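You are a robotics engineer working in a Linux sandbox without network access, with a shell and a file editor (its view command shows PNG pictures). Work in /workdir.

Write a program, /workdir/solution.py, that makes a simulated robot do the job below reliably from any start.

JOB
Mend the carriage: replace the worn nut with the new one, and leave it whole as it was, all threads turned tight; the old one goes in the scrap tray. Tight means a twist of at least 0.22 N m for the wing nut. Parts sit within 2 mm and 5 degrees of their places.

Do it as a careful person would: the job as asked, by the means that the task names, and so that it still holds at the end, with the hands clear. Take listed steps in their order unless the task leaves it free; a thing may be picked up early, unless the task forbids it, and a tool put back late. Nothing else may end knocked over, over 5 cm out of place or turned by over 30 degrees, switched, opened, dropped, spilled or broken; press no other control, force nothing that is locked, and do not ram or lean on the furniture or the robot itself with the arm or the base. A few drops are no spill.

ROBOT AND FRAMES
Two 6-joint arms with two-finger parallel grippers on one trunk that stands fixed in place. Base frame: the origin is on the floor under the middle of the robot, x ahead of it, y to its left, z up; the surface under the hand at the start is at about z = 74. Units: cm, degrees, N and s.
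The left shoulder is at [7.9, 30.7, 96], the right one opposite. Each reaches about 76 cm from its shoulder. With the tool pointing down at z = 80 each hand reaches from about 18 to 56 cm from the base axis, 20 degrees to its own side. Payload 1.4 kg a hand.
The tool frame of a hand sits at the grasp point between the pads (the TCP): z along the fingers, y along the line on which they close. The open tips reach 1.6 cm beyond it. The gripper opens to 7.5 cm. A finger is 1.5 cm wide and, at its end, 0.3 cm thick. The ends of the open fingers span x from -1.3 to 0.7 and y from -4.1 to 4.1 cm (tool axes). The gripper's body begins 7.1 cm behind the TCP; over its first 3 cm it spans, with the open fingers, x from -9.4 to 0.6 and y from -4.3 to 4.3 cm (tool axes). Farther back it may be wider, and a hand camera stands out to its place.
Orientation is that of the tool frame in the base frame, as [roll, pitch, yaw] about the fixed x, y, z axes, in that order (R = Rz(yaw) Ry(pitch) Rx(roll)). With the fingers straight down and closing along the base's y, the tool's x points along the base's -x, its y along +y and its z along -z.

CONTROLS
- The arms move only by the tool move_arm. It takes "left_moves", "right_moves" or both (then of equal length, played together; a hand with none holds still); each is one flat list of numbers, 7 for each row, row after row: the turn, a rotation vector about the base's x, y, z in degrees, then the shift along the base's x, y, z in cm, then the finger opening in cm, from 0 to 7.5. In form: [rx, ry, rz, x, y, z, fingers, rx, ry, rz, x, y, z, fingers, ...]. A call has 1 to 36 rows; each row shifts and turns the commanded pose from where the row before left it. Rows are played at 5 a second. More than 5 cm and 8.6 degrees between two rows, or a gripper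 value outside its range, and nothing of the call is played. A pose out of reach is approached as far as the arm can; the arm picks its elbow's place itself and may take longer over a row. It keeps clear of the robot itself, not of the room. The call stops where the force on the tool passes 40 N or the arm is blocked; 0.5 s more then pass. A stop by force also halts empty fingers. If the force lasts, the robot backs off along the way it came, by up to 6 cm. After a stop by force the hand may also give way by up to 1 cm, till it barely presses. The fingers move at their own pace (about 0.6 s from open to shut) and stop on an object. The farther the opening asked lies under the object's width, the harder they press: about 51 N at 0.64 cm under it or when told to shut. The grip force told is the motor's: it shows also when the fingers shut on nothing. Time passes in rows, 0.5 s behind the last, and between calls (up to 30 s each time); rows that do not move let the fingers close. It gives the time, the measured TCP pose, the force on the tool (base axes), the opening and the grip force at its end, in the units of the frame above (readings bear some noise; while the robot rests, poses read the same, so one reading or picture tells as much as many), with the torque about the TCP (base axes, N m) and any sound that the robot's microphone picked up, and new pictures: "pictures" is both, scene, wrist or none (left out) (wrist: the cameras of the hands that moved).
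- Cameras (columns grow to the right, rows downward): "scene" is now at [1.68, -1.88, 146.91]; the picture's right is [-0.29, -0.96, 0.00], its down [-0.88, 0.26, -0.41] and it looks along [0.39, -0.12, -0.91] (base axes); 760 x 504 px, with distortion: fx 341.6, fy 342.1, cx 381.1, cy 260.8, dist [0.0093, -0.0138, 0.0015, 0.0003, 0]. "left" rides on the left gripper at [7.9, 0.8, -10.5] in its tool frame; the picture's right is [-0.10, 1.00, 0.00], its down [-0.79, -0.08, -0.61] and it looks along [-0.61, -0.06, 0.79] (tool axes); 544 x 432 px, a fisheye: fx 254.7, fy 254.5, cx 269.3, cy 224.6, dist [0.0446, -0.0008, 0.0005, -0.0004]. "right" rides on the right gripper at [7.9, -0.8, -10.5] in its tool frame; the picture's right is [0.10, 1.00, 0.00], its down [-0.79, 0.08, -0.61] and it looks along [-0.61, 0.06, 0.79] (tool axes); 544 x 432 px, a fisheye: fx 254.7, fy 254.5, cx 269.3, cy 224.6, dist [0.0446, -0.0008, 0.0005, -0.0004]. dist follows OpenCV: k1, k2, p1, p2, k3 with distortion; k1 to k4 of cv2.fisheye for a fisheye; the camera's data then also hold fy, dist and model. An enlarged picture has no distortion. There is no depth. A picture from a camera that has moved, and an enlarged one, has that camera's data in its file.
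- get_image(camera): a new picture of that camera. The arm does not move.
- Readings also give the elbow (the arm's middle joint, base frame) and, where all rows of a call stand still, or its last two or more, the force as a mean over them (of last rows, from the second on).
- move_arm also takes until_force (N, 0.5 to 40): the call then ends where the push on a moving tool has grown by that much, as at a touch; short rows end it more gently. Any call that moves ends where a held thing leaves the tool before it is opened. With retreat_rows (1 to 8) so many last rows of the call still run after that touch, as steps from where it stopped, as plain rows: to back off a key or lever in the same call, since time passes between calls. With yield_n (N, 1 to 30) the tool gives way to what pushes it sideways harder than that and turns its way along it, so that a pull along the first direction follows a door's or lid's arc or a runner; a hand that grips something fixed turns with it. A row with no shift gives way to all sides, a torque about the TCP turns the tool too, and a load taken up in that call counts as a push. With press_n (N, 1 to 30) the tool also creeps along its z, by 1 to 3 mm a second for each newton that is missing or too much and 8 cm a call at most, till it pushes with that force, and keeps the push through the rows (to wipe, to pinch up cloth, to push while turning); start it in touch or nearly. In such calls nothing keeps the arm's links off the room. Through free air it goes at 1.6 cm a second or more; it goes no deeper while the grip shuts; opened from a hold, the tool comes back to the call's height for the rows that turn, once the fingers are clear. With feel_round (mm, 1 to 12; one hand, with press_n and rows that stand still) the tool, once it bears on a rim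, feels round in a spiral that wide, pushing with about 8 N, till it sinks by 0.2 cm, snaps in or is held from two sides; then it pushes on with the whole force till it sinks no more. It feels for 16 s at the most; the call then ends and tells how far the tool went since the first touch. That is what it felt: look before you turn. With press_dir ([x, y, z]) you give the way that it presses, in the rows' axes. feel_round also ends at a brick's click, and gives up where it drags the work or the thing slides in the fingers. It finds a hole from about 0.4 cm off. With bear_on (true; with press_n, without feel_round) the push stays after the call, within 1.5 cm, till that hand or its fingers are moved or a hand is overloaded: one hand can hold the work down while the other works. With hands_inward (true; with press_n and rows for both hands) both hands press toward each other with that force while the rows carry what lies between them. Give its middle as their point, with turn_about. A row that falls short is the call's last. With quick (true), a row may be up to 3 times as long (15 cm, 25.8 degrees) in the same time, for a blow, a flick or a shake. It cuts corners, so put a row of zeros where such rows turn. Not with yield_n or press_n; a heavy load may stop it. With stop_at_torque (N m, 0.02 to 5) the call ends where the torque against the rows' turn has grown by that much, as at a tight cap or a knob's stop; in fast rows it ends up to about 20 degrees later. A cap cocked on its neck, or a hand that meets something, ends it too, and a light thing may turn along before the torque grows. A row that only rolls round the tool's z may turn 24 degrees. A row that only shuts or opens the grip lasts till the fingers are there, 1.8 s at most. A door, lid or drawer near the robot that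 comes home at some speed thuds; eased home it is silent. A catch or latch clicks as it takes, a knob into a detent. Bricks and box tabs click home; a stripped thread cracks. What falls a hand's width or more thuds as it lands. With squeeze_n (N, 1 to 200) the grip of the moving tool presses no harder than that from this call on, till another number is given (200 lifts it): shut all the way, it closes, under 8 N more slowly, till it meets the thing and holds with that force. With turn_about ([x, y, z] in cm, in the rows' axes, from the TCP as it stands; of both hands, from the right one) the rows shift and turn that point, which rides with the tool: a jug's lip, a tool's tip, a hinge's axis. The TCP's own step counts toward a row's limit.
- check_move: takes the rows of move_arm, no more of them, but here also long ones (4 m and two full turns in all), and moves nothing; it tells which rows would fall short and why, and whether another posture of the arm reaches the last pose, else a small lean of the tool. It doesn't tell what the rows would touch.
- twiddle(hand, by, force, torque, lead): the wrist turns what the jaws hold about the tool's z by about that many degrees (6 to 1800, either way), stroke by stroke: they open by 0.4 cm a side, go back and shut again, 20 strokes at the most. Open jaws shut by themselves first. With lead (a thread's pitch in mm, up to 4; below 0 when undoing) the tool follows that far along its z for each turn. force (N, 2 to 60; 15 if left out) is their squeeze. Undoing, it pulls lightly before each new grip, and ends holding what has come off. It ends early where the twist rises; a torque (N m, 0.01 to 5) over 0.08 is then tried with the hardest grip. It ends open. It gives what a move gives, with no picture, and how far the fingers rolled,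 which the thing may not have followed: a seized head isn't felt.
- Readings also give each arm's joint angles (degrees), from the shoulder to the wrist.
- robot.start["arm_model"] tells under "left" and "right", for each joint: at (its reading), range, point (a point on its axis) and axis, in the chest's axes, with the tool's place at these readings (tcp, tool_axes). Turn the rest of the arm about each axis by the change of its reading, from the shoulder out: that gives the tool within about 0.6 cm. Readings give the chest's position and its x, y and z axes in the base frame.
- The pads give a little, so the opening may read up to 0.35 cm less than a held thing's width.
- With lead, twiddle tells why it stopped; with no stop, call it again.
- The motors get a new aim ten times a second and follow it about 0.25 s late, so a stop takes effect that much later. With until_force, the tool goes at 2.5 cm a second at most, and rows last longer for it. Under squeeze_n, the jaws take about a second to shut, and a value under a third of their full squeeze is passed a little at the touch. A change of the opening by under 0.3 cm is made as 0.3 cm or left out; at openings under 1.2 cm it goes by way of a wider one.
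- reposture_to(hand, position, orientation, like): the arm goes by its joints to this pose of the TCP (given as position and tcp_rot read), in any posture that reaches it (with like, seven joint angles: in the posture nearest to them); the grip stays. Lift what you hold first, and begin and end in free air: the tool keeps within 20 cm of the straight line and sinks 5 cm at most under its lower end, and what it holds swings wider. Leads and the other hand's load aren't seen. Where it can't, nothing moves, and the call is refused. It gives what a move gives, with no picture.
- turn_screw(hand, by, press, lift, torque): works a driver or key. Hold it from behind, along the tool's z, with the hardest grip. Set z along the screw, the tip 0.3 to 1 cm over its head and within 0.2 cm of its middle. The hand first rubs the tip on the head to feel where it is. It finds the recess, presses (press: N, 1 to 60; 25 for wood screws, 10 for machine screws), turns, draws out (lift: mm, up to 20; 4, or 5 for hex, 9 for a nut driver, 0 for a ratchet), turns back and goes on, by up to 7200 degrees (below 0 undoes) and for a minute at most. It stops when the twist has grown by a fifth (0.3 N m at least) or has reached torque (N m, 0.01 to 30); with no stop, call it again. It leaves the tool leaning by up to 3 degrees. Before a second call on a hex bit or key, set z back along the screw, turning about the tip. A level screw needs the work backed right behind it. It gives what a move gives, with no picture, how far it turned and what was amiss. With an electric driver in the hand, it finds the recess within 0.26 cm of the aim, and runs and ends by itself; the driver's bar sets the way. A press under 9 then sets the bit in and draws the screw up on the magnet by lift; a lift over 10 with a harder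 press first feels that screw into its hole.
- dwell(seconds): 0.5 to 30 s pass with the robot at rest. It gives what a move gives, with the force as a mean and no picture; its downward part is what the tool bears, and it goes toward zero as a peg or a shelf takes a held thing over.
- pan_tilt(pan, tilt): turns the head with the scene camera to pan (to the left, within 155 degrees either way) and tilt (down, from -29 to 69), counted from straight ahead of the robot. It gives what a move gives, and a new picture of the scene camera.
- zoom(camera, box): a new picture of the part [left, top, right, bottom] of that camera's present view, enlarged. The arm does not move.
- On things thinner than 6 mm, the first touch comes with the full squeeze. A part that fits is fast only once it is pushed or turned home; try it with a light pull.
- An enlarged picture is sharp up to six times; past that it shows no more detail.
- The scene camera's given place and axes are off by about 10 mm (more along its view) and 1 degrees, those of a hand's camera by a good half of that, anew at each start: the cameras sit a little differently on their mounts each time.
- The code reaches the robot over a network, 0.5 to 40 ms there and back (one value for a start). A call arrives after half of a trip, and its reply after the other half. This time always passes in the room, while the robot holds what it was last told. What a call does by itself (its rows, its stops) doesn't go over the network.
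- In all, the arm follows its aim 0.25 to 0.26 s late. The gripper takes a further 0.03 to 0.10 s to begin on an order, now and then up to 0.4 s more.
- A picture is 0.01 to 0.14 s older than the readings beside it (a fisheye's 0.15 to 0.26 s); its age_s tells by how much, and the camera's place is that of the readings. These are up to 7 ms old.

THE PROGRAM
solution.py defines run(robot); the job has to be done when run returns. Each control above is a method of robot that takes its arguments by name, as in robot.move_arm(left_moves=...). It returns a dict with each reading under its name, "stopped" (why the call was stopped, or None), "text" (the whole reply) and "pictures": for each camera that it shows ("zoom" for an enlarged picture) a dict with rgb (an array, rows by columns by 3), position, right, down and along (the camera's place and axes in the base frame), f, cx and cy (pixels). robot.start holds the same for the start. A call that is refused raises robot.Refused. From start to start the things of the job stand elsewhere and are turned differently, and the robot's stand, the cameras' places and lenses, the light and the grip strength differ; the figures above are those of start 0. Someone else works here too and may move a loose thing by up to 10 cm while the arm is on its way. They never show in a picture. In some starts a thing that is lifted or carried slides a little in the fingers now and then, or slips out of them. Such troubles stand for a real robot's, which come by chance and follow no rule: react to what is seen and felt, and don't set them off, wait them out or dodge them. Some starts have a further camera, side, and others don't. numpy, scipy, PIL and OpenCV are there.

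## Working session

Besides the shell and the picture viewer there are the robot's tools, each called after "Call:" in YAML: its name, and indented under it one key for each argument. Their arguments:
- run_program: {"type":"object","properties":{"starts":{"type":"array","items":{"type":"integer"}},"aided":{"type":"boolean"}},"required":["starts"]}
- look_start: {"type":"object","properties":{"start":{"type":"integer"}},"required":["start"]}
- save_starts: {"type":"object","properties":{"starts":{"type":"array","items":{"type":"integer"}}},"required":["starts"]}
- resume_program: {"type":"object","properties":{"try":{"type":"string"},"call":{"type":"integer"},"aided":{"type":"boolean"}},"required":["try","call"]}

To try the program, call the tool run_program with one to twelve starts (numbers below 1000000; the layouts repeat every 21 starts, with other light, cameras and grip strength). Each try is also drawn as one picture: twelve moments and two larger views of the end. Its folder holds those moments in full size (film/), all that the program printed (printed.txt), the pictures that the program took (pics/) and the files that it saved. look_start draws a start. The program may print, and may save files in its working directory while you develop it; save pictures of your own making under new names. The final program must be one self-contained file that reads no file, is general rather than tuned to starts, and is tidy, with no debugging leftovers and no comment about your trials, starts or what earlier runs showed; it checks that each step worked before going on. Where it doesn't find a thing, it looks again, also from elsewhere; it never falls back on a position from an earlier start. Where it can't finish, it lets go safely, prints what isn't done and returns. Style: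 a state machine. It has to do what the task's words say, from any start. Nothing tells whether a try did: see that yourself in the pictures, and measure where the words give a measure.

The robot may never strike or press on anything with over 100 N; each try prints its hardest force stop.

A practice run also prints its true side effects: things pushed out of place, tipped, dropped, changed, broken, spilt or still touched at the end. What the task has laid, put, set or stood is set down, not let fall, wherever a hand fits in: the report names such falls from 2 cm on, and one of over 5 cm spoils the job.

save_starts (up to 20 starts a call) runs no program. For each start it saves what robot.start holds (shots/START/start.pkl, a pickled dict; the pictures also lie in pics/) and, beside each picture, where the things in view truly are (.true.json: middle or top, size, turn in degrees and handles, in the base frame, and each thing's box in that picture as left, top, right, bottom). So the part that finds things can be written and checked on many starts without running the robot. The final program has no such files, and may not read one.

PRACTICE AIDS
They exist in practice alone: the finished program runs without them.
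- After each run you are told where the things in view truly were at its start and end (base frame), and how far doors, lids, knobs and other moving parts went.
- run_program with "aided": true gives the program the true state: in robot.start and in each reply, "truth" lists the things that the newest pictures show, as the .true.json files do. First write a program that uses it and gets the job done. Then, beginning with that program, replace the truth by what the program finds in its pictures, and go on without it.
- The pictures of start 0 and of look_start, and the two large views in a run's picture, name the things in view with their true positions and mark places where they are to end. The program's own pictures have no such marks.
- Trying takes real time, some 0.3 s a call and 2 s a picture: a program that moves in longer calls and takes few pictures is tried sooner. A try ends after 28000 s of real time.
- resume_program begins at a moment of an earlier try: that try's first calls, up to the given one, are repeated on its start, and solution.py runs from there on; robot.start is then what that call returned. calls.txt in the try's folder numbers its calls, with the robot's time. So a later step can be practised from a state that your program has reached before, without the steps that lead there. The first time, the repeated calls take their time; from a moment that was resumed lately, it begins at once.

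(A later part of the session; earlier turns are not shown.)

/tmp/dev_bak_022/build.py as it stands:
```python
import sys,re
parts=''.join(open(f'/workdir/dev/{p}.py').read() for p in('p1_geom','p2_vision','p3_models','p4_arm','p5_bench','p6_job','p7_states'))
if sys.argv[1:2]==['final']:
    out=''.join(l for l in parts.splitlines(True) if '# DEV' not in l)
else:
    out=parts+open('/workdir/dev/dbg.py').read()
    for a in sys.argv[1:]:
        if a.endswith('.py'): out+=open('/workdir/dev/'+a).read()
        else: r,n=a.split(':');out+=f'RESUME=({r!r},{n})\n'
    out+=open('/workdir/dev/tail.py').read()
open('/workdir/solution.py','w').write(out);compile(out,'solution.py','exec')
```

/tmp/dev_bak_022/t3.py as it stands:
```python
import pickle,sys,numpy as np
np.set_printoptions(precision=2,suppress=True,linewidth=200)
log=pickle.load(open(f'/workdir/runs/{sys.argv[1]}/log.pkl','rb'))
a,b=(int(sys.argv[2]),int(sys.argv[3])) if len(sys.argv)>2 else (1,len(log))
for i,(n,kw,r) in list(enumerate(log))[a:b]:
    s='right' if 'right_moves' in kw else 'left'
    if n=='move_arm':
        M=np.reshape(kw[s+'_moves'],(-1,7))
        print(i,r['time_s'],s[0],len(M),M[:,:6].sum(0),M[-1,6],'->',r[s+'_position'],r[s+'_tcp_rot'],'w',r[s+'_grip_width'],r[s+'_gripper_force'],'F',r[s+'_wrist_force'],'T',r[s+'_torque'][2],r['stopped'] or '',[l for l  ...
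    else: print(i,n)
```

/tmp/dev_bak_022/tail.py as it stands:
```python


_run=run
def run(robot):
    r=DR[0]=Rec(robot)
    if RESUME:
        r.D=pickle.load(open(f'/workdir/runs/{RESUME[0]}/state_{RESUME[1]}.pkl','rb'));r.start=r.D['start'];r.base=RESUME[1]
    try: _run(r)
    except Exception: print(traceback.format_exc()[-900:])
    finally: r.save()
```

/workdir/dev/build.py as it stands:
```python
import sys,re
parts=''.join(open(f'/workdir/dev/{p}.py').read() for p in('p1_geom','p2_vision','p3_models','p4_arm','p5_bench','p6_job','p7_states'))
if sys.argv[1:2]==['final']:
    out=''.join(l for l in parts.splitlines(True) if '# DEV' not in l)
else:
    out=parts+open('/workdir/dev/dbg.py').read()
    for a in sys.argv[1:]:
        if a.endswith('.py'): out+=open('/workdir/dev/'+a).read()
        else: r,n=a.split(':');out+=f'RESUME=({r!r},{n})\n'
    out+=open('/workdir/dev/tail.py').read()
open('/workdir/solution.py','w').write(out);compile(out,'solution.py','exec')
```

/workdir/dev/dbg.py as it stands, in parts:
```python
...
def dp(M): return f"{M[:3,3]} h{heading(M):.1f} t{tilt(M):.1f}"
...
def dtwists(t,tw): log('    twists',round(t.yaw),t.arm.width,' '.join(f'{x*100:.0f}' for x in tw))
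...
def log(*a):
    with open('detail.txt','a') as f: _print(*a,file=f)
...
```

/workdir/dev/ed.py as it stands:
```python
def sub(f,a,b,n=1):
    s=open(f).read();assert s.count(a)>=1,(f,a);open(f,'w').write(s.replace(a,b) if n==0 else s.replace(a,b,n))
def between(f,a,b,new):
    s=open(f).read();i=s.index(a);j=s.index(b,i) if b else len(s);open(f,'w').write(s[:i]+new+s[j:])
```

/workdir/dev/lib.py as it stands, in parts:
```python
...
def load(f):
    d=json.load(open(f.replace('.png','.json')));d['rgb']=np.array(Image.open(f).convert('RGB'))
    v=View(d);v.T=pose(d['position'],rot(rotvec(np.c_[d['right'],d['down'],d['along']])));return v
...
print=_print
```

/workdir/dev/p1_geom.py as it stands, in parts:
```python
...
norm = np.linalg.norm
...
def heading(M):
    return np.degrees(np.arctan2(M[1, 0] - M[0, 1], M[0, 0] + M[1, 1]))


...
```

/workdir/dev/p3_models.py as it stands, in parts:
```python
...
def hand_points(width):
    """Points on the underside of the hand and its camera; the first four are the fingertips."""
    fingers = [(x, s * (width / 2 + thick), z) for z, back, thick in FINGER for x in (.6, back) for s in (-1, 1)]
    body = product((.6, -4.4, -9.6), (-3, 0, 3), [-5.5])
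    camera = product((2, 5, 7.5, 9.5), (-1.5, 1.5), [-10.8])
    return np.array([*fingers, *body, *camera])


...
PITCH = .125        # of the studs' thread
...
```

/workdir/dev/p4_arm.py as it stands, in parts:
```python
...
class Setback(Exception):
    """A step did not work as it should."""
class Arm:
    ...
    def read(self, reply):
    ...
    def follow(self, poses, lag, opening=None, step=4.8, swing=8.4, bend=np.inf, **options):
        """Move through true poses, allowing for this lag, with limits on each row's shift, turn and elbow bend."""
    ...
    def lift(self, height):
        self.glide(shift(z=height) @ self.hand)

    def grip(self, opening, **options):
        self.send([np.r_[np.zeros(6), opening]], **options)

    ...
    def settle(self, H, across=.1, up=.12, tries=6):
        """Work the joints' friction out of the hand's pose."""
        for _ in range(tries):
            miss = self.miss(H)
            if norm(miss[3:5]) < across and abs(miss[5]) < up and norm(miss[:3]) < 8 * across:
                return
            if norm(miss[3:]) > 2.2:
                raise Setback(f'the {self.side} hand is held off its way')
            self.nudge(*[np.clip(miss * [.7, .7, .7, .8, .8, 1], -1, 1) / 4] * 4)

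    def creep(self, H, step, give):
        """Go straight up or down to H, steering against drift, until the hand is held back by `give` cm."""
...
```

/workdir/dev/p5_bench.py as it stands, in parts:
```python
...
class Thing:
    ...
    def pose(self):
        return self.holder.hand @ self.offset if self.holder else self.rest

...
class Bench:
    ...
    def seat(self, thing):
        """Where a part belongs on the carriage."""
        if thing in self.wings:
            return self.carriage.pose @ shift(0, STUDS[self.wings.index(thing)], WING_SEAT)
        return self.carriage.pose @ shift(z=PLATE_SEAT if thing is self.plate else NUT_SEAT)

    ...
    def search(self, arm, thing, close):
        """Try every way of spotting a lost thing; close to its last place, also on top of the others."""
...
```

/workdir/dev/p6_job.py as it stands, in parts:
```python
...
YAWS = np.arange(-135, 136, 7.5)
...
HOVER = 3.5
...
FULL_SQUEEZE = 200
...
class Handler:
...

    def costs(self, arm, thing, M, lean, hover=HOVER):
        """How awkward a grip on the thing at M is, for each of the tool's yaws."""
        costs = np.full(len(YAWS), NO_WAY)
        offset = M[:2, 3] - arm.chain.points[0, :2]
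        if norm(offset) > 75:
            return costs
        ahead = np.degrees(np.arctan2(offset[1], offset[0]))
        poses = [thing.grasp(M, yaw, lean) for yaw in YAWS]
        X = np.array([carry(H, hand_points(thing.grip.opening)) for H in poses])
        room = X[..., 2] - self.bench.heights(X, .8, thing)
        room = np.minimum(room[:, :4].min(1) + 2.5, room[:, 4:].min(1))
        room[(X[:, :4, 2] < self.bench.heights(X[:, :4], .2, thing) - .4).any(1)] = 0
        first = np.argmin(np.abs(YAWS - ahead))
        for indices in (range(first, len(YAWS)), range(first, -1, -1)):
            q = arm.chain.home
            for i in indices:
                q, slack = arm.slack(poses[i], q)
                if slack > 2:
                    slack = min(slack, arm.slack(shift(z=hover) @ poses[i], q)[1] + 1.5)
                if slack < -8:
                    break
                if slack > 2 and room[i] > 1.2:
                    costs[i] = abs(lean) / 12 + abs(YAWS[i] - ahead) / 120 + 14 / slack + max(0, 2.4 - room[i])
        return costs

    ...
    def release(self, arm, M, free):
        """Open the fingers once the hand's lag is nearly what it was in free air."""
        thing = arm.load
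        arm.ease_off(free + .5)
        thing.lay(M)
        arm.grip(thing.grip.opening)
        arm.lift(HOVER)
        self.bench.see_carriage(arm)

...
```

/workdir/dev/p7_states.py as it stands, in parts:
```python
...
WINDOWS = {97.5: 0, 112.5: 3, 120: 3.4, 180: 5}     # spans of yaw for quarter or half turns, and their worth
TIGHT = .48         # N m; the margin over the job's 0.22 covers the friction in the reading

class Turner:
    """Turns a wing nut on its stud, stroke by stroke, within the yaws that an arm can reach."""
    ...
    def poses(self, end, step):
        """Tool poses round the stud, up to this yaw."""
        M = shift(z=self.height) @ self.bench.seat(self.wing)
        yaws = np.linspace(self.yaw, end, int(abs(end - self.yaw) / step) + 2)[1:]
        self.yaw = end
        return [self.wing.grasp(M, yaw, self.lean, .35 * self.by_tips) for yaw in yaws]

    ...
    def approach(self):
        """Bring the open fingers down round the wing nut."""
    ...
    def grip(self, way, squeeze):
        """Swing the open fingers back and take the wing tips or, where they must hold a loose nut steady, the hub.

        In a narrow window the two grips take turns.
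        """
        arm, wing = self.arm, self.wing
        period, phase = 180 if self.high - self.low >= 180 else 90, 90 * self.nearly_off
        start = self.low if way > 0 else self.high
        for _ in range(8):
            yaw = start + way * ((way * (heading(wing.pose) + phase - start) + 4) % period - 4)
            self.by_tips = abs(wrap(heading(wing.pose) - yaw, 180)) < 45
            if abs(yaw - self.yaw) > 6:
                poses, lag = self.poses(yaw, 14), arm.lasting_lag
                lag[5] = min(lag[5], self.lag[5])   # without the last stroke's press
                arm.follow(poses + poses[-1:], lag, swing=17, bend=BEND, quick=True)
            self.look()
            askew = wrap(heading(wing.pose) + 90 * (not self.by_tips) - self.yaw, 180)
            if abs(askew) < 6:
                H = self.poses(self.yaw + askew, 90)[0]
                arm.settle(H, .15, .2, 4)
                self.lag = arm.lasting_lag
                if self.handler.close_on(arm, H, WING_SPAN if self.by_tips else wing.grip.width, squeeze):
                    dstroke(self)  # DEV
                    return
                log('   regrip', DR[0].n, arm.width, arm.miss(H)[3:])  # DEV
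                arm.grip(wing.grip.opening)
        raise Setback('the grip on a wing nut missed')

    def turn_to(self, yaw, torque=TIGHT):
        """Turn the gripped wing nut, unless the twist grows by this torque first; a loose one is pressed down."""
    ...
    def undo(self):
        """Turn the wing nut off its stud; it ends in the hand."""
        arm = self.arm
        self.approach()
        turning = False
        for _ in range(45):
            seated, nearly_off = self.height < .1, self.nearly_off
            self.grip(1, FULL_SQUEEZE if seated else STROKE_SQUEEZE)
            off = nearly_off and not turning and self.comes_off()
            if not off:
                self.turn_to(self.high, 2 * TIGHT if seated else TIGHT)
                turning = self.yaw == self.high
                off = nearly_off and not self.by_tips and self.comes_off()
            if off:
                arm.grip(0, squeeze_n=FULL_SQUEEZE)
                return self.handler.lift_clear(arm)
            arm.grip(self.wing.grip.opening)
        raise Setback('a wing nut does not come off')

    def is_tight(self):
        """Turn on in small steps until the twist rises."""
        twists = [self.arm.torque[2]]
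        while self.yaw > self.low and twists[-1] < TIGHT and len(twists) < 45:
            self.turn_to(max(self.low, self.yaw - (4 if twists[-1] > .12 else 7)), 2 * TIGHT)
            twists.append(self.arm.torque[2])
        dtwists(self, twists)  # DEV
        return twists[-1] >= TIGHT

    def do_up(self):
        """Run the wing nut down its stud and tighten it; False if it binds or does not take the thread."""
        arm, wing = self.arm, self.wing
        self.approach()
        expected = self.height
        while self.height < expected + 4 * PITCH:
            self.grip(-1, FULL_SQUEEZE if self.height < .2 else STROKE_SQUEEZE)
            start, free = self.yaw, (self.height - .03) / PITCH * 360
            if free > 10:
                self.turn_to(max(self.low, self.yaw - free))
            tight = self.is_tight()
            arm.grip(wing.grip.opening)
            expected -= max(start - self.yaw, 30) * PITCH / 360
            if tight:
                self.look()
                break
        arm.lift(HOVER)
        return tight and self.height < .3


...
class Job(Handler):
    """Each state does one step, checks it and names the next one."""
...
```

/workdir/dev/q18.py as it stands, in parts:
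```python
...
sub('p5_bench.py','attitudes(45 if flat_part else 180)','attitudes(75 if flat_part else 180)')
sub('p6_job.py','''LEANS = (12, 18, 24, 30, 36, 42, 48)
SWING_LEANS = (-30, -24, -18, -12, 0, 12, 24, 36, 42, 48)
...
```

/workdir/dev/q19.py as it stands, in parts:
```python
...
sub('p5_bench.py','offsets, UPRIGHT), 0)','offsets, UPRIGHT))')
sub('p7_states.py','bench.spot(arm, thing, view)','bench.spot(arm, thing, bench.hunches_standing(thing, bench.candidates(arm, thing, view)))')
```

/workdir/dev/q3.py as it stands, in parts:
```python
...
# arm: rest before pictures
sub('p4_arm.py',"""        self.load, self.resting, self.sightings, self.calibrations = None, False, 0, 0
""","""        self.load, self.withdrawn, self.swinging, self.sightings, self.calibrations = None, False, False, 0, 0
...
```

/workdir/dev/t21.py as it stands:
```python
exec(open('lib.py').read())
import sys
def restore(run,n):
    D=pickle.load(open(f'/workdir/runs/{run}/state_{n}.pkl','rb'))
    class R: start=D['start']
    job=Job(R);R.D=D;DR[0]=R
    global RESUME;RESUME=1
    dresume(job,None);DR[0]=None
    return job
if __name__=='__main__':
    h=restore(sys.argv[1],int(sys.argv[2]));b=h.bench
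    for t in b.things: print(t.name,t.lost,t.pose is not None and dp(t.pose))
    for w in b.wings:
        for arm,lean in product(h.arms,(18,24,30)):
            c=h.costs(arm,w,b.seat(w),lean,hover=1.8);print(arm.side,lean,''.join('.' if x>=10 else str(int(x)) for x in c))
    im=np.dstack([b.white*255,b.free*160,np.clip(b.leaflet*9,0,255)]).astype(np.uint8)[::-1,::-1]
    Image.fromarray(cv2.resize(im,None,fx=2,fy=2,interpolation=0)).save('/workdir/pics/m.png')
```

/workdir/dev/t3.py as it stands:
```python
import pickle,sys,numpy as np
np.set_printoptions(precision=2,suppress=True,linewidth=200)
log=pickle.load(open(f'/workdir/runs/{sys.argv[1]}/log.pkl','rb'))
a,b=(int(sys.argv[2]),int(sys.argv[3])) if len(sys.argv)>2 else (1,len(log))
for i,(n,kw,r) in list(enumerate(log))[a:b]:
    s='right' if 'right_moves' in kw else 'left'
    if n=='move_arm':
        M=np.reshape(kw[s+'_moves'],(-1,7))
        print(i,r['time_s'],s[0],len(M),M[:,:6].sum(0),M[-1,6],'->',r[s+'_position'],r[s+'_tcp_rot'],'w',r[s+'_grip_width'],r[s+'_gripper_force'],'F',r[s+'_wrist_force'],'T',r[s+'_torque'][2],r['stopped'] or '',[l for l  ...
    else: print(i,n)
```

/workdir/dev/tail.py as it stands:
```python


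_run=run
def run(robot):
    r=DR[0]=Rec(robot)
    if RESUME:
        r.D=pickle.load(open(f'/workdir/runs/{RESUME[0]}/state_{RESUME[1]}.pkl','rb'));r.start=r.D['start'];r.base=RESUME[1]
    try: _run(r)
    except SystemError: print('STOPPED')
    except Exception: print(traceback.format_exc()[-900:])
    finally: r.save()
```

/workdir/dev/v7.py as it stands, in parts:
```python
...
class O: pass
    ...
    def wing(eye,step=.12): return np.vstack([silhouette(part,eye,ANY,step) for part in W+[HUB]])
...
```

```bash
cd /workdir/dev; python3 t3.py 054_start330 2200 2240 | cut -c1-200; sed -n '690,722p' ../runs/054_start330/detail.txt | grep "grip yaw"; cat > t31.py <<'E'
exec(open('t21.py').read().split("if __name__")[0])
h=restore(sys.argv[1],int(sys.argv[2]));b=h.bench
for w in b.wings:
    print(w.name,dp(b.seat(w)), YAWS[0],YAWS[-1])
    for arm,lean in product(h.arms,(12,18,24,30,36,42,48)):
        c=h.costs(arm,w,b.seat(w),lean,hover=1.8);ok=YAWS[c<10];print(f'{arm.side:5}',lean,''.join('.' if x>=10 else str(int(x)) for x in c),ok[[0,-1]] if len(ok) else '')
E
python3 t31.py 054_start330 692
```

```text
2200 3150.1 r 11 [  1.85   2.27 -71.7   -0.49   0.78  -0.41] 5.4 -> [51.38, -0.12, 81.02] [178.3, 28.0, -177.2] w 5.44 0.0 F [-3.2, -1.0, 2.4] T 0.06  []
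2201 dwell
2202 zoom
2203 3152.8 r 4 [ 1.02 -0.98 -0.14  0.98  0.81  0.05] 5.4 -> [53.94, 1.72, 81.17] [174.7, 32.7, -179.8] w 5.44 0.1 F [5.8, 3.4, 0.0] T -0.02  []
2204 3154.1 r 4 [-0.35  0.79  0.41 -0.7  -0.62  0.04] 5.4 -> [53.43, 1.18, 81.15] [174.8, 32.3, -179.8] w 5.44 0.5 F [2.4, 1.2, -0.2] T -0.02  []
2205 3155.4 r 4 [-0.29  0.52  0.46 -0.3  -0.18  0.06] 5.4 -> [53.15, 0.92, 81.16] [175.5, 31.9, -179.1] w 5.44 0.1 F [1.6, 1.3, -0.3] T 0.01  []
2206 3156.5 r 1 [0. 0. 0. 0. 0. 0.] 0.0 -> [53.14, 0.99, 81.1] [175.0, 31.9, -179.3] w 1.57 49.6 F [-4.2, -2.3, -0.4] T -0.08  []
2207 3158.7 r 6 [  0.57   0.21 -19.3    0.4    0.12  -0.03] 0.0 -> [53.18, 1.2, 81.16] [175.0, 30.6, 163.5] w 1.54 50.1 F [4.9, 4.3, 0.8] T 0.26  []
2208 3159.6 r 1 [0. 0. 0. 0. 0. 0.] 5.4 -> [53.2, 1.07, 81.15] [175.1, 30.8, 162.4] w 5.44 0.0 F [-1.4, -1.7, -0.4] T 0.07  []
2209 3162.9 r 14 [-2.87 -3.31 90.01  0.4  -1.28  0.43] 5.4 -> [53.88, -0.44, 81.7] [179.6, 32.6, -106.0] w 5.44 0.0 F [-6.7, -3.4, 0.7] T -0.06  []
2210 dwell
2211 zoom
2212 3167.1 r 11 [  1.78   2.56 -69.88  -0.88   1.21  -0.3 ] 5.4 -> [52.96, 0.62, 81.46] [175.9, 31.7, -177.4] w 5.44 0.0 F [-1.6, -1.4, -0.6] T 0.0  []
2213 dwell
2214 zoom
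2215 3169.7 r 4 [ 0.37  0.22 -0.72 -0.07  0.46 -0.21] 5.4 -> [52.94, 1.0, 81.32] [175.5, 31.4, -178.4] w 5.44 0.2 F [-5.0, -3.5, 0.4] T 0.02  []
2216 3171.0 r 4 [ 0.14  0.01 -0.17 -0.05  0.15 -0.07] 5.4 -> [52.93, 1.16, 81.29] [175.2, 31.5, -179.0] w 5.44 0.0 F [-1.1, -0.3, 0.0] T 0.03  []
2217 3172.2 r 1 [0. 0. 0. 0. 0. 0.] 0.0 -> [52.94, 1.26, 81.3] [175.0, 31.4, -179.1] w 1.57 50.0 F [-1.4, -0.7, 0.5] T 0.05  []
2218 3173.0 r 1 [-0.01 -0.08 -6.26  0.26 -0.1  -0.06] 0.0 -> [53.15, 1.14, 81.3] [175.5, 31.3, 176.1] w 1.57 49.4 F [-0.6, -1.0, 0.2] T 0.22  []
2219 3173.7 r 1 [ 0.11  0.19 -4.01  0.04  0.06 -0.02] 0.0 -> [53.13, 1.25, 81.27] [175.3, 31.1, 171.6] w 1.54 49.3 F [-6.0, -5.5, 1.3] T 0.06  []
2220 3174.6 r 2 [ 0.19  0.33 -7.03  0.09  0.11 -0.03] 0.0 -> [53.16, 1.42, 81.26] [175.7, 31.1, 165.5] w 1.54 50.1 F [-2.6, -3.0, 0.3] T 0.23  []
2221 3175.3 r 1 [ 0.03  0.09 -1.55  0.01  0.02 -0.  ] 0.0 -> [53.21, 1.39, 81.25] [175.8, 30.6, 164.3] w 1.54 50.1 F [-1.3, -1.7, 0.1] T 0.27  []
2222 3176.3 r 1 [0. 0. 0. 0. 0. 0.] 5.4 -> [53.36, 1.41, 81.24] [175.3, 30.8, 162.4] w 5.44 0.0 F [4.0, 3.1, -0.3] T 0.06  []
2223 3179.8 r 15 [-2.62 -3.53 89.91  0.11 -1.46  0.42] 5.4 -> [53.3, -0.04, 81.63] [179.8, 32.5, -105.5] w 5.44 0.1 F [-0.5, 0.6, 0.5] T -0.02  []
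2224 dwell
2225 zoom
2226 3184.4 r 11 [  1.87   2.43 -72.21  -0.32   0.9   -0.37] 5.4 -> [51.19, -0.08, 81.01] [178.7, 27.6, -177.2] w 5.44 0.1 F [-4.7, -3.6, 3.5] T 0.09  []
2227 dwell
2228 zoom
2229 3187.1 r 4 [ 1.04 -0.96 -0.33  0.98  0.91  0.14] 5.4 -> [51.31, 0.03, 81.05] [179.5, 26.4, -176.9] w 5.42 0.0 F [-1.4, -2.2, 5.2] T 0.2  []
2230 3188.4 r 4 [ 1.04 -0.97 -0.23  0.98  0.86  0.08] 5.4 -> [51.36, 0.08, 81.01] [-179.5, 25.1, -176.3] w 5.4 0.1 F [-12.9, -9.2, 7.2] T 0.23  []
2231 3189.7 r 4 [ 1.06 -0.95 -0.33  0.99  0.85  0.09] 5.4 -> [51.42, 0.21, 81.02] [-178.5, 23.8, -175.9] w 5.38 0.1 F [-10.3, -7.9, 8.4] T 0.24  []
2232 3191.3 r 4 [ 1.06 -0.95 -0.3   1.    0.78  0.06] 5.4 -> [56.78, 3.6, 81.17] [172.6, 34.5, 177.1] w 5.44 0.0 F [-8.6, -5.4, -0.2] T -0.01  []
2233 3192.5 r 1 [0. 0. 0. 0. 0. 0.] 0.0 -> [56.99, 4.1, 81.24] [171.2, 35.2, 176.4] w 0.0 38.1 F [-0.2, 0.5, -0.1] T -0.01  []
2234 3193.6 r 1 [0. 0. 0. 0. 0. 0.] 5.4 -> [57.05, 4.17, 81.4] [171.1, 35.3, 176.4] w 5.38 0.2 F [-1.7, -0.9, -0.3] T -0.02  []
2235 dwell
2236 zoom
2237 3195.7 r 1 [0. 0. 0. 0. 0. 0.] 5.4 -> [57.05, 4.17, 81.4] [171.1, 35.3, 176.4] w 5.38 0.1 F [-2.3, -1.2, 0.6] T 0.0  []
2238 3197.9 r 8 [ 0.   -0.    0.    0.07  0.04  3.49] 5.4 -> [57.04, 4.16, 84.58] [171.3, 35.2, 176.5] w 5.38 0.1 F [0.1, -1.5, -1.1] T 0.03  []
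2239 3200.0 r 6 [ 0.   -0.    0.    0.05  0.03  1.83] 5.4 -> [57.1, 4.23, 86.53] [171.3, 35.2, 176.5] w 5.38 0.1 F [2.4, 1.4, 0.2] T 0.0  []
    grip yaw 6 hub w 1.57 h 0.035 lag [ 0.48 -0.4  -0.13] t 3086.5
    grip yaw 6 hub w 1.57 h 0.034 lag [ 0.45 -0.47 -0.21] t 3103.6
    grip yaw 5 hub w 1.57 h 0.012 lag [ 0.41 -0.35 -0.4 ] t 3121.3
    grip yaw 5 hub w 1.57 h 0.022 lag [ 0.42 -0.47 -0.08] t 3137.7
    grip yaw 5 hub w 1.57 h 0.067 lag [ 0.5  -0.16 -0.3 ] t 3156.5
    grip yaw 5 hub w 1.57 h 0.020 lag [ 0.48 -0.59  0.01] t 3172.2
wing nut [53.31  0.41 78.8 ] h-3.0 t0.0 -135.0 135.0
left  12 ..................................... 
left  18 ..................................... 
left  24 .......4332222..2233................. [-82.5   7.5]
left  30 ......3333333...333334............... [-90.   22.5]
left  36 .....44333333...3333345.............. [-97.5  30. ]
left  42 ....74444444....4444444.............. [-105.   30.]
left  48 ....65555555....4445555.............. [-105.   30.]
right 12 ..................................... 
right 18 ..................................... 
right 24 ................4332333222336........ [-15.  75.]
right 30 ................33333222233333....... [-15.   82.5]
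right 36 ................433333333333334...... [-15.  90.]
right 42 ................4444443333344447..... [-15.   97.5]
right 48 ................5544444444444445..... [-15.   97.5]
wing nut [53.97 13.19 78.8 ] h-3.0 t0.0 -135.0 135.0
left  12 .32222222111....111111222222223...... [-127.5   90. ]
left  18 .43322222222233311222222222334....... [-127.5   82.5]
left  24 ..433332222222222222222223335........ [-120.   75.]
left  30 ...433333333222222233.333334......... [-112.5   67.5]
left  36 ...544333333333333333..44445......... [-112.5   67.5]
left  42 ...744444443334444444...555.......... [-112.5   60. ]
left  48 ....55444444444444444...666.......... [-105.   60.]
right 12 ..................................... 
right 18 ..................................... 
right 24 ..................................... 
right 30 ..................................... 
right 36 ..................................... 
right 42 ...................55...4455......... [ 7.5 67.5]
right 48 ..................555...5555.8....... [ 0.  82.5]
```

```bash
cd /workdir/dev; cat > t31.py <<'E'
exec(open('t21.py').read().split("if __name__")[0])
import re
for run in sys.argv[1:]:
  d=open(f'/workdir/runs/{run}/detail.txt').read()
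  n=int(re.findall(r'STATE put_on_wing_nuts call (\d+)',d)[1]);print(run,re.findall('WINDOW.*',d))
  h=restore(run,n);b=h.bench
  for w in b.wings[:1]:
    print(w.name,dp(b.seat(w)), YAWS[0],YAWS[-1])
    g=w.grip
    for arm,lean,op in product(h.arms,(24,30,36),(5.4,2.4)):
        w.grip=replace(g,opening=op)
        c=h.costs(arm,w,b.seat(w),lean,hover=1.8);ok=YAWS[c<10];print(f'{arm.side:5}',lean,op,''.join('.' if x>=10 else str(int(x)) for x in c),ok[[0,-1]] if len(ok) else '')
E
python3 t31.py 054_start330 054_start332; grep -h WINDOW ../runs/054*/detail.txt ../runs/043*/detail.txt | awk '{print $2,$3,$4,$5,$5-$4}' | sort | uniq -c | sort -k6 -n
```

```text
054_start330 ['WINDOW right 30 -15.0 82.5', 'WINDOW left 18 -112.5 67.5', 'WINDOW right 30 -15.0 82.5', 'WINDOW right 30 -15.0 82.5', 'WINDOW right 36 -15.0 97.5', 'WINDOW left 18 -112.5 67.5']
wing nut [53.31  0.41 78.8 ] h-3.0 t0.0 -135.0 135.0
left  24 5.4 .......4332222..2233................. [-82.5   7.5]
left  24 2.4 .......4332222222233................. [-82.5   7.5]
left  30 5.4 ......3333333...333334............... [-90.   22.5]
left  30 2.4 ......3333333322333334............... [-90.   22.5]
left  36 5.4 .....44333333...3333345.............. [-97.5  30. ]
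left  36 2.4 .....443343333333333345.............. [-97.5  30. ]
right 24 5.4 ................4332333222336........ [-15.  75.]
right 24 2.4 ................4332222222336........ [-15.  75.]
right 30 5.4 ................33333222233333....... [-15.   82.5]
right 30 2.4 ..............5333333222233333....... [-30.   82.5]
right 36 5.4 ................433333333333334...... [-15.  90.]
right 36 2.4 .............944333333333333344...... [-37.5  90. ]
054_start332 ['WINDOW left 18 -90.0 30.0', 'WINDOW left 18 -105.0 75.0', 'WINDOW left 18 -90.0 30.0', 'WINDOW left 18 -105.0 75.0']
wing nut [53.29  5.11 78.8 ] h1.4 t0.0 -135.0 135.0
left  24 5.4 .....3332222222.222223333............ [-97.5  45. ]
left  24 2.4 .....33322222222222222333............ [-97.5  45. ]
left  30 5.4 ....5333333332..2333333335........... [-105.    52.5]
left  30 2.4 ....5333333332222233333335........... [-105.    52.5]
left  36 5.4 ....544333333....333333345........... [-105.    52.5]
left  36 2.4 ....5443343333333333333445........... [-105.    52.5]
right 24 5.4 ..................................... 
right 24 2.4 ..................................... 
right 30 5.4 ...................433333334......... [ 7.5 67.5]
right 30 2.4 ...................433333334......... [ 7.5 67.5]
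right 36 5.4 .................4433333333334....... [-7.5 82.5]
right 36 2.4 .................4433333333344....... [-7.5 82.5]
      5 right 30 -15.0 82.5 97.5
      1 right 36 -15.0 97.5 112.5
      1 left 24 -82.5 37.5 120
      2 left 18 -90.0 30.0 120
      4 left 18 -97.5 22.5 120
      3 right 18 -52.5 127.5 180
      8 left 18 -97.5 82.5 180
      8 right 18 -67.5 112.5 180
     12 left 18 -112.5 67.5 180
     13 right 18 -60.0 120.0 180
     14 left 18 -105.0 75.0 180
     24 left 18 -120.0 60.0 180
```

```bash
cd /workdir/dev; cat t29.py; cat > t32.py <<'E'
import pickle,sys,glob,numpy as np
res=[]
for d in sorted(sum((glob.glob('/workdir/runs/'+g) for g in sys.argv[1:]),[])):
    try: log=pickle.load(open(d+'/log.pkl','rb'))
    except Exception: continue
    acc=None;last={}
    for i,(n,kw,r) in enumerate(log):
        s='right' if 'right_moves' in kw else 'left'
        isset=False
        if n=='move_arm':
            M=np.reshape(kw[s+'_moves'],(-1,7))
            isset=len(M)==4 and np.abs(M[:,3:6]-M[0,3:6]).max()<.01 and np.abs(M[:,3:5]).max()>.004
            if isset:
                acc=(np.zeros(3) if acc is None else acc)+M[:,3:6].sum(0)-(np.array(r[s+'_position'])-last[s])
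                res.append((np.linalg.norm(acc),d[-12:],i))
        if not isset: acc=None
        for a in('left','right'):
            if a+'_position' in r: last[a]=np.array(r[a+'_position'])
res.sort(reverse=True);print(len(res),np.percentile([r[0] for r in res],[50,90,99,99.9]))
for r in res[:25]: print(round(r[0],2),*r[1:])
E
python3 t32.py '054*' '046*' '043*'
```

```text
# first settle step sizes: how large the miss is before settling
import pickle,glob,sys,numpy as np
big=[]
for f in [p for pat in sys.argv[1:] for p in sorted(glob.glob('/workdir/runs/'+pat+'/log.pkl'))]:
    log=pickle.load(open(f,'rb'));run=0
    for i,(n,kw,r) in enumerate(log):
        if n!='move_arm': continue
        s='right' if 'right_moves' in kw else 'left';M=np.reshape(kw[s+'_moves'],(-1,7))
        sat=len(M)==4 and np.abs(M[:,3:6].sum(0)).max()>.95 and np.ptp(M[:,3:6],axis=0).max()<.03
        run=run+1 if sat else 0
        if run==2: big.append((f.split('/')[-2],i))
print(big)
4434 [0.21787708 0.59032226 1.14147395 3.00956898]
3.65 043_start215 487
3.61 054_start330 2231
3.48 043_start215 643
3.11 043_start215 590
3.04 043_start215 696
2.97 043_start215 747
2.95 043_start215 536
2.43 054_start330 2230
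2.05 054_start330 2204
2.03 054_start330 2205
1.94 054_start330 1351
1.9 054_start330 1169
1.85 054_start330 2203
1.8 054_start330 1323
1.77 054_start330 1170
1.76 054_start330 1350
1.76 054_start330 1324
1.76 054_start330 1127
1.74 054_start330 1392
1.71 054_start330 1253
1.7 054_start330 1083
1.68 054_start330 1352
1.68 054_start330 1252
1.66 054_start330 2232
1.62 054_start330 1126
```

```bash
cd /workdir/dev; python3 - <<'E'
exec(open('ed.py').read())
sub('p4_arm.py','''        """Work the joints' friction out of the hand's pose."""
        for _ in range(tries):
            miss = self.miss(H)
            if norm(miss[3:5]) < across and abs(miss[5]) < up and norm(miss[:3]) < 8 * across:
                return
            if norm(miss[3:]) > 2.2:
                raise Setback(f'the {self.side} hand is held off its way')
''','''        """Work the joints' friction out of the hand's pose."""
        lag = self.lag
        for _ in range(tries):
            miss = self.miss(H)
            if norm(miss[3:5]) < across and abs(miss[5]) < up and norm(miss[:3]) < 8 * across:
                return
            if max(norm(miss[3:]), norm((self.lag - lag)[3:])) > 2.2:
                self.follow([self.hand], lag, step=.5)
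                raise Setback(f'the {self.side} hand is held off its way')
''')
sub('p6_job.py','''    def costs(self, arm, thing, M, lean, hover=HOVER):''','''    def costs(self, arm, thing, M, lean, hover=HOVER, opening=None):''')
sub('p6_job.py','''hand_points(thing.grip.opening)) for H in poses])''','''hand_points(opening or thing.grip.opening)) for H in poses])''')
sub('p7_states.py','''TIGHT = .48 ''','''LOOSENED = 2.4      # opening at which the fingers just let go of the hub
TIGHT = .48 ''')
sub('p7_states.py','''    def is_tight(self):
        """Turn on in small steps until the twist rises."""
        twists = [self.arm.torque[2]]
        while self.yaw > self.low and twists[-1] < TIGHT and len(twists) < 45:
            self.turn_to(max(self.low, self.yaw - (4 if twists[-1] > .12 else 7)), 2 * TIGHT)
            twists.append(self.arm.torque[2])
        dtwists(self, twists)  # DEV
        return twists[-1] >= TIGHT
''','''    def overrun(self):
        """How far past the window there is room for fingers that are shut on the hub."""
        costs = self.handler.costs(self.arm, self.wing, self.bench.seat(self.wing), self.lean, 0, LOOSENED)
        return 7.5 * np.cumprod(costs[YAWS < self.low][::-1][:3] < 10).sum()

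    def tighten(self):
        """Turn on in small steps, then open the fingers; True if the twist has risen far enough."""
        arm, twists = self.arm, [self.arm.torque[2]]
        end = self.low - (self.overrun() if self.height < .06 and not self.by_tips else 0)
        while self.yaw > end and twists[-1] < TIGHT and len(twists) < 45:
            self.turn_to(max(end, self.yaw - (4 if twists[-1] > .12 else 7)), 2 * TIGHT)
            twists.append(arm.torque[2])
        dtwists(self, twists)  # DEV
        if self.yaw < self.low - 1:
            arm.grip(LOOSENED)
            arm.follow(self.poses(self.low, 7.6), self.lag)
        arm.grip(self.wing.grip.opening)
        return twists[-1] >= TIGHT
''')
sub('p7_states.py','''            tight = self.is_tight()
            arm.grip(wing.grip.opening)
            expected -= max(start - self.yaw, 30) * PITCH / 360
''','''            tight = self.tighten()
            expected -= max(start - self.yaw, 60) * PITCH / 360
''')
sub('p7_states.py','''        arm, wing = self.arm, self.wing
        self.approach()
        expected = self.height
''','''        self.approach()
        expected = self.height
''')
sub('p7_states.py','''        arm.lift(HOVER)
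        return tight and''','''        self.arm.lift(HOVER)
        return tight and''')
E
sed -n '/def overrun/,/^# ---/p' p7_states.py; cat x7.py
```

```text
    def overrun(self):
        """How far past the window there is room for fingers that are shut on the hub."""
        costs = self.handler.costs(self.arm, self.wing, self.bench.seat(self.wing), self.lean, 0, LOOSENED)
        return 7.5 * np.cumprod(costs[YAWS < self.low][::-1][:3] < 10).sum()

    def tighten(self):
        """Turn on in small steps, then open the fingers; True if the twist has risen far enough."""
        arm, twists = self.arm, [self.arm.torque[2]]
        end = self.low - (self.overrun() if self.height < .06 and not self.by_tips else 0)
        while self.yaw > end and twists[-1] < TIGHT and len(twists) < 45:
            self.turn_to(max(end, self.yaw - (4 if twists[-1] > .12 else 7)), 2 * TIGHT)
            twists.append(arm.torque[2])
        dtwists(self, twists)  # DEV
        if self.yaw < self.low - 1:
            arm.grip(LOOSENED)
            arm.follow(self.poses(self.low, 7.6), self.lag)
        arm.grip(self.wing.grip.opening)
        return twists[-1] >= TIGHT

    def do_up(self):
        """Run the wing nut down its stud and tighten it; False if it binds or does not take the thread."""
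        self.approach()
        expected = self.height
        while self.height < expected + 4 * PITCH:
            self.grip(-1, FULL_SQUEEZE if self.height < .2 else STROKE_SQUEEZE)
            start, free = self.yaw, (self.height - .03) / PITCH * 360
            if free > 10:
                self.turn_to(max(self.low, self.yaw - free))
            tight = self.tighten()
            expected -= max(start - self.yaw, 60) * PITCH / 360
            if tight:
                self.look()
                break
        self.arm.lift(HOVER)
        return tight and self.height < .3


# ---------------------------------------------------------------- the job

def cycles(job,count=14):
    b=job.bench;rng=np.random.default_rng(int(time.time()*1000)%100000)
    wing=min(b.wings,key=lambda w:abs(w.pose[1,3]))
    done=0
    try:
        for k in range(count):
            t=Turner(job,wing);t.undo();done+=1
            arm=t.arm
            print('OFF',k,DR[0].n)
            lean=t.lean
            goal=flat(b.seat(wing),b.seat(wing)[2,3])@turn(z=heading(inv(b.seat(wing))@wing.pose)-yaw_of(arm.hand)+rng.uniform(t.low+15,t.high-15))
            job.insert(arm,goal)
            t=Turner(job,wing);t.approach()
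            for i in range(rng.integers(2,5)):
                t.grip(-1,STROKE_SQUEEZE);t.turn_to(t.low);arm.grip(wing.grip.opening)
            t.look();arm.lift(HOVER)
    except Setback as e:
        print('FAILED',done,DR[0].n,e);log('  TB',' < '.join(f.name for f in traceback.extract_tb(sys.exc_info()[2])[::-1]))
    raise SystemError('stop')
PRESS_UP=globals().get('PRESS',.35)
Job.take_off_wing_nuts=cycles
```

```bash
cd /workdir/dev; cat > x9.py <<'E'
def retighten(job,count=10):
    b=job.bench;rng=np.random.default_rng(int(time.time()*1000)%100000)
    wing=b.wings[0]
    try:
        for k in range(count):
            t=Turner(job,wing)
            if k:
                span=97.5
                t.low=t.low+7.5*rng.integers(0,int((t.high-t.low-span)/7.5)+1);t.high=t.low+span;t.yaw=t.low+span/2
                t.approach()
                for i in range(2):
                    t.grip(1,FULL_SQUEEZE);t.turn_to(t.high,2*TIGHT);t.arm.grip(wing.grip.opening)
                t.arm.lift(HOVER)
            n=DR[0].n;ok=t.do_up();print('UP',k,t.low,t.high,ok,n,DR[0].n-n,round(heading(wing.pose)))
    except Setback as e:
        print('FAILED',DR[0].n,e);log('  TB',' < '.join(f.name for f in traceback.extract_tb(sys.exc_info()[2])[::-1]))
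    raise SystemError('stop')
Job.put_on_wing_nuts=retighten
E
python3 build.py x9.py 054_start330:692
```

```text
(no output)
```

Call:
resume_program:
  try: "054_start330"
  call: 692
  aided: true

```text
start 330: the program ran to its end; ended at 1999 s after 808 calls; force stops 0; side effects: none; picture: runs/055_start330/film.png
truly, at the start (base frame, cm): new nut middle [39.9, 21.7, 76.0], turned 148.0 degrees; keeper plate middle [53.5, 7.0, 78.4], turned -90.0 degrees; wing nut middle [53.5, 13.4, 79.9], turned -90.0 degrees; wing nut middle [53.5, 0.6, 79.9], turned -90.0 degrees; worn nut middle [53.5, 7.0, 79.2], turned -90.0 degrees; scrap tray top [56.0, -29.0, 74.4], turned -93.0 degrees; scrap tray middle [56.0, -29.0, 75.4], turned -93.0 degrees
truly, at the end (base frame, cm): new nut middle [53.5, 7.1, 79.2], turned 90.0 degrees; keeper plate middle [53.5, 7.1, 78.4], turned -90.0 degrees; wing nut middle [49.1, 24.0, 75.1], turned -5.0 degrees; wing nut middle [53.5, 0.6, 79.9], turned 8.0 degrees; worn nut middle [56.9, -29.0, 76.4], turned -127.0 degrees; scrap tray top [56.0, -29.0, 74.4], turned -93.0 degrees; scrap tray middle [56.0, -29.0, 75.4], turned -93.0 degrees; leaflet middle [84.8, 14.2, 87.3], turned -103.0 degrees
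UP 0 -15.0 82.5 True 0 229 92
UP 1 -15.0 82.5 True 254 35 102
UP 2 -15.0 82.5 True 316 38 97
UP 3 -15.0 82.5 True 380 39 86
UP 4 -15.0 82.5 True 444 39 93
UP 5 -15.0 82.5 True 510 50 88
UP 6 -15.0 82.5 True 587 38 94
UP 7 -15.0 82.5 True 650 31 91
UP 8 -15.0 82.5 True 707 35 98
UP 9 -15.0 82.5 True 769 39 95
STOPPED
```

```bash
cd /workdir/dev; grep -B1 -A1 "twists.* .* .* .* .* .*[0-9] [0-9]* [0-9]*$\|^UP" ../runs/055_start330/detail.txt | cut -c1-150 | sed 's/\[(\[/(/; s/ lag .* t / t /' | tail -90
```

```text
    grip yaw 61 tips w 3.7 h 0.035 t 1336.1
    twists -15 3.7 6 9 7 11 8 4 12 5 11 4
  [202] r wing nut 156 0.94 [ 0.03 -6.4   4.82] h168.4 t1.0  (53.5, 0.6, 79.9], 78.0, 0)]
    grip yaw 75 hub w 1.57 h 0.015 t 1352.9
    twists -25 1.57 -5 1 5 4 4 9 7 9 14 19 14 15 18 25 33 24 34 37 43 48
  [228] r wing nut 123 0.84 [ 0.   -6.36  4.79] h94.5 t0.7  (53.5, 0.6, 79.9], 5.0, 0)]
UP 0 -15.0 82.5 True 0 229 92
WINDOW right 30 -15.0 82.5
--
    grip yaw 82 hub w 1.57 h 0.017 t 1421.7
    twists -9 1.54 -1 11 10 9 4 5 10 14 10 23 20 11 18 26 24 24 48
  [288] r wing nut 127 0.90 [ 0.01 -6.37  4.76] h105.3 t0.8  (53.5, 0.6, 79.9], 15.0, 0)]
UP 1 -15.0 82.5 True 254 35 102
WINDOW right 30 -15.0 82.5
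--
    grip yaw 82 hub w 1.57 h 0.023 t 1485.4
    twists -18 1.56 6 6 5 7 9 8 5 13 10 24 25 27 20 13 22 25 22 47 34 53
  [353] r wing nut 116 0.83 [ 0.02 -6.42  4.73] h100.3 t0.4  (53.5, 0.6, 79.9], 10.0, 0)]
UP 2 -15.0 82.5 True 316 38 97
WINDOW right 30 -15.0 82.5
--
    grip yaw 81 hub w 1.57 h 0.015 t 1550.9
    twists -30 1.57 3 7 1 4 6 9 5 12 15 18 16 14 20 16 11 17 16 32 23 42 37 56
  [418] r carriage 64 0.81 off [-0.29  0.39 -0.17 -0.1   0.07  0.22]
  [418] r wing nut 103 0.90 [ 0.01 -6.47  4.63] h88.9 t0.4  (53.5, 0.6, 79.9], -1.0, 0)]
UP 3 -15.0 82.5 True 380 39 86
WINDOW right 30 -15.0 82.5
--
    grip yaw 81 hub w 1.57 h 0.016 t 1619.8
    twists -23 1.57 -2 8 4 8 8 8 10 10 18 13 18 22 15 14 19 19 22 38 45 37 66
  [482] r wing nut 115 0.82 [ 0.02 -6.42  4.73] h95.5 t0.2  (53.5, 0.6, 79.9], 6.0, 0)]
UP 4 -15.0 82.5 True 444 39 93
WINDOW right 30 -15.0 82.5
--
    grip yaw 81 hub w 1.57 h 0.016 t 1702.2
    twists -27 1.57 4 4 1 5 6 4 4 11 13 17 19 15 21 13 24 23 26 29 33 45 46 76
  [559] r wing nut 114 0.81 [ 0.02 -6.42  4.73] h91.0 t0.3  (53.5, 0.6, 79.9], 1.0, 0)]
UP 5 -15.0 82.5 True 510 50 88
WINDOW right 30 -15.0 82.5
--
    grip yaw 81 hub w 1.57 h 0.018 t 1775.6
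    twists -21 1.56 2 5 6 4 7 8 3 9 10 20 23 12 17 31 42 27 45 39 64
  [624] r wing nut 114 0.81 [ 0.02 -6.42  4.73] h96.9 t0.3  (53.5, 0.6, 79.9], 7.0, 0)]
UP 6 -15.0 82.5 True 587 38 94
WINDOW right 30 -15.0 82.5
--
  [680] r wing nut 119 0.85 [ 0.01 -6.38  4.75] h93.5 t0.5  (53.5, 0.6, 79.9], 3.0, 0)]
UP 7 -15.0 82.5 True 650 31 91
WINDOW right 30 -15.0 82.5
--
    grip yaw 82 hub w 1.57 h 0.018 t 1909.9
    twists -16 1.56 0 6 6 7 -1 7 8 11 12 30 22 15 11 37 20 37 39 58
  [741] r wing nut 115 0.85 [ 0.02 -6.42  4.73] h100.8 t0.4  (53.5, 0.6, 79.9], 11.0, 0)]
UP 8 -15.0 82.5 True 707 35 98
WINDOW right 30 -15.0 82.5
--
    grip yaw 81 hub w 1.57 h 0.015 t 1978.0
    twists -22 1.57 1 3 9 7 4 6 6 8 8 16 26 14 16 20 23 41 27 42 34 59
  [807] r wing nut 115 0.83 [ 0.02 -6.41  4.74] h98.0 t0.4  (53.5, 0.6, 79.9], 8.0, 0)]
UP 9 -15.0 82.5 True 769 39 95
STOPPED
```

```bash
cd /workdir/dev; cat > t33.py <<'E'
import glob,re,sys
for f in sorted(sum((glob.glob('/workdir/runs/'+g+'/detail.txt') for g in sys.argv[1:]),[])):
    L=open(f).read().split('\n');win=''
    for i,l in enumerate(L):
        if l.startswith('WINDOW'): win=l[7:]
        if l.startswith('    twists') and int(l.split()[-1])>=48:
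            g=[x for x in L[:i] if 'grip yaw' in x][-1].split()
            a=[x for x in L[:i] if 'wing nut' in x and ' h' in x][-1];b=[x for x in L[i:] if 'wing nut' in x and ' h' in x][0]
            ha,hb=(float(re.search(r' h(-?[\d.]+) t',x).group(1)) for x in(a,b))
            w=l.split();turn=float(g[2])-float(w[1])
            print(f.split('/')[-2][-8:],f'{win:22}',g[3],f'hand {turn:4.0f} slip {(turn-(ha-hb)+90)%180-90:4.0f} w {w[2]:4}',' '.join(w[3:][-12:]))
E
python3 t33.py '054*' '043*'
```

```text
start195 left 18 -120.0 60.0    tips hand   38 slip    5 w 3.7  -1 11 22 24 21 29 37 41 52
start195 left 18 -105.0 75.0    tips hand   34 slip    5 w 3.7  1 6 19 21 25 25 36 53
start210 right 18 -67.5 112.5   tips hand   41 slip    3 w 3.7  0 3 11 13 17 19 32 32 50
start210 right 18 -52.5 127.5   tips hand   38 slip    4 w 3.7  0 8 18 22 26 22 33 44 50
start212 right 18 -60.0 120.0   tips hand   56 slip    7 w 3.7  -1 4 9 16 8 25 18 28 34 41 43 50
start212 left 18 -120.0 60.0    tips hand   23 slip    6 w 3.7  4 28 41 45 45 48
start214 left 18 -120.0 60.0    tips hand   38 slip    5 w 3.72 -1 6 13 16 23 36 45 42 54
start214 left 18 -105.0 75.0    tips hand   38 slip    5 w 3.72 5 8 16 28 26 28 30 39 59
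start215 right 18 -60.0 120.0   tips hand   19 slip    4 w 3.71 4 31 38 46 65
start215 left 18 -112.5 67.5    tips hand   23 slip    4 w 3.71 -4 15 18 21 30 48
start217 left 18 -120.0 60.0    tips hand   38 slip    4 w 3.7  2 16 10 22 22 33 33 42 52
start217 left 18 -105.0 75.0    tips hand   29 slip    3 w 3.7  2 7 0 33 33 49
start219 left 18 -112.5 67.5    tips hand   37 slip    5 w 3.67 -3 9 8 22 40 39 37 58
start219 left 18 -97.5 82.5     tips hand   37 slip    5 w 3.67 -1 11 13 12 32 44 41 51
start221 left 18 -97.5 22.5     hub hand   78 slip   30 w 1.59 26 38 43 36 34 36 50
start221 left 18 -97.5 82.5     tips hand   34 slip    4 w 3.72 0 10 15 22 21 27 25 58
start223 right 18 -60.0 120.0   tips hand   63 slip    5 w 3.7  9 7 3 17 17 10 14 22 33 36 45 51
start223 left 18 -120.0 60.0    tips hand   18 slip    3 w 3.7  4 12 42 52
start225 right 30 -15.0 82.5    hub hand   91 slip   25 w 1.57 8 17 16 31 11 14 10 37 24 29 30 50
start225 left 18 -112.5 67.5    tips hand   38 slip    6 w 3.7  -11 38 68
start229 right 18 -67.5 112.5   tips hand   38 slip    2 w 3.69 0 9 19 14 13 14 37 28 53
start229 left 18 -120.0 60.0    tips hand   23 slip    5 w 3.71 -1 34 35 39 46 49
start315 right 18 -67.5 112.5   tips hand   45 slip    4 w 3.7  2 2 10 13 16 18 23 35 42 52
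start315 right 18 -52.5 127.5   tips hand   41 slip    4 w 3.71 -7 8 10 20 20 37 39 42 48
start317 right 18 -60.0 120.0   tips hand   52 slip    5 w 3.71 3 3 5 11 20 14 15 30 42 40 57
start317 left 18 -120.0 60.0    tips hand   19 slip    4 w 3.71 -3 27 41 47 52
start319 left 18 -120.0 60.0    tips hand   37 slip    4 w 3.68 3 9 9 23 26 32 36 49
start319 left 18 -105.0 75.0    tips hand   38 slip    5 w 3.68 -1 13 12 21 18 24 34 42 60
start320 right 18 -60.0 120.0   tips hand   52 slip    3 w 3.69 -5 3 9 4 18 14 19 25 29 39 63
start320 left 18 -112.5 67.5    tips hand   34 slip    5 w 3.7  1 22 12 38 44 40 47 64
start321 left 18 -120.0 60.0    tips hand   29 slip    2 w 3.7  2 7 7 19 28 49
start321 left 18 -105.0 75.0    tips hand   27 slip    3 w 3.69 -4 14 13 24 32 40 48
start324 left 18 -112.5 67.5    tips hand   42 slip    5 w 3.71 -4 6 13 14 19 27 35 37 46 53
start324 left 18 -97.5 82.5     tips hand   35 slip    4 w 3.71 -2 13 18 24 30 26 33 39 57
start326 left 18 -97.5 22.5     hub hand   79 slip   32 w 1.58 1 50
start326 left 18 -97.5 82.5     tips hand   37 slip    4 w 3.69 -2 8 10 15 27 34 38 48
start328 right 18 -60.0 120.0   tips hand   48 slip    3 w 3.7  -1 7 2 9 15 18 21 33 36 54
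start328 left 18 -120.0 60.0    tips hand   15 slip    3 w 3.7  -3 28 45 51
start330 right 36 -15.0 97.5    tips hand   15 slip    7 w 3.7  4 31 45 49
start330 left 18 -112.5 67.5    tips hand   31 slip    4 w 3.7  -4 16 19 20 27 28 40 50
start332 left 18 -90.0 30.0     tips hand   11 slip    4 w 3.71 2 46 52
start332 left 18 -105.0 75.0    tips hand   35 slip    4 w 3.71 -1 13 13 15 18 24 31 38 59
start333 left 18 -120.0 60.0    tips hand   35 slip    4 w 3.67 -2 21 13 14 20 27 38 43 48
start333 left 18 -105.0 75.0    tips hand   34 slip    3 w 3.67 5 10 14 27 21 37 36 48
start334 right 18 -67.5 112.5   tips hand   46 slip    4 w 3.71 -4 5 13 22 22 29 16 32 34 44 49
start334 left 18 -120.0 60.0    tips hand   23 slip    6 w 3.71 -1 34 33 33 35 48
```

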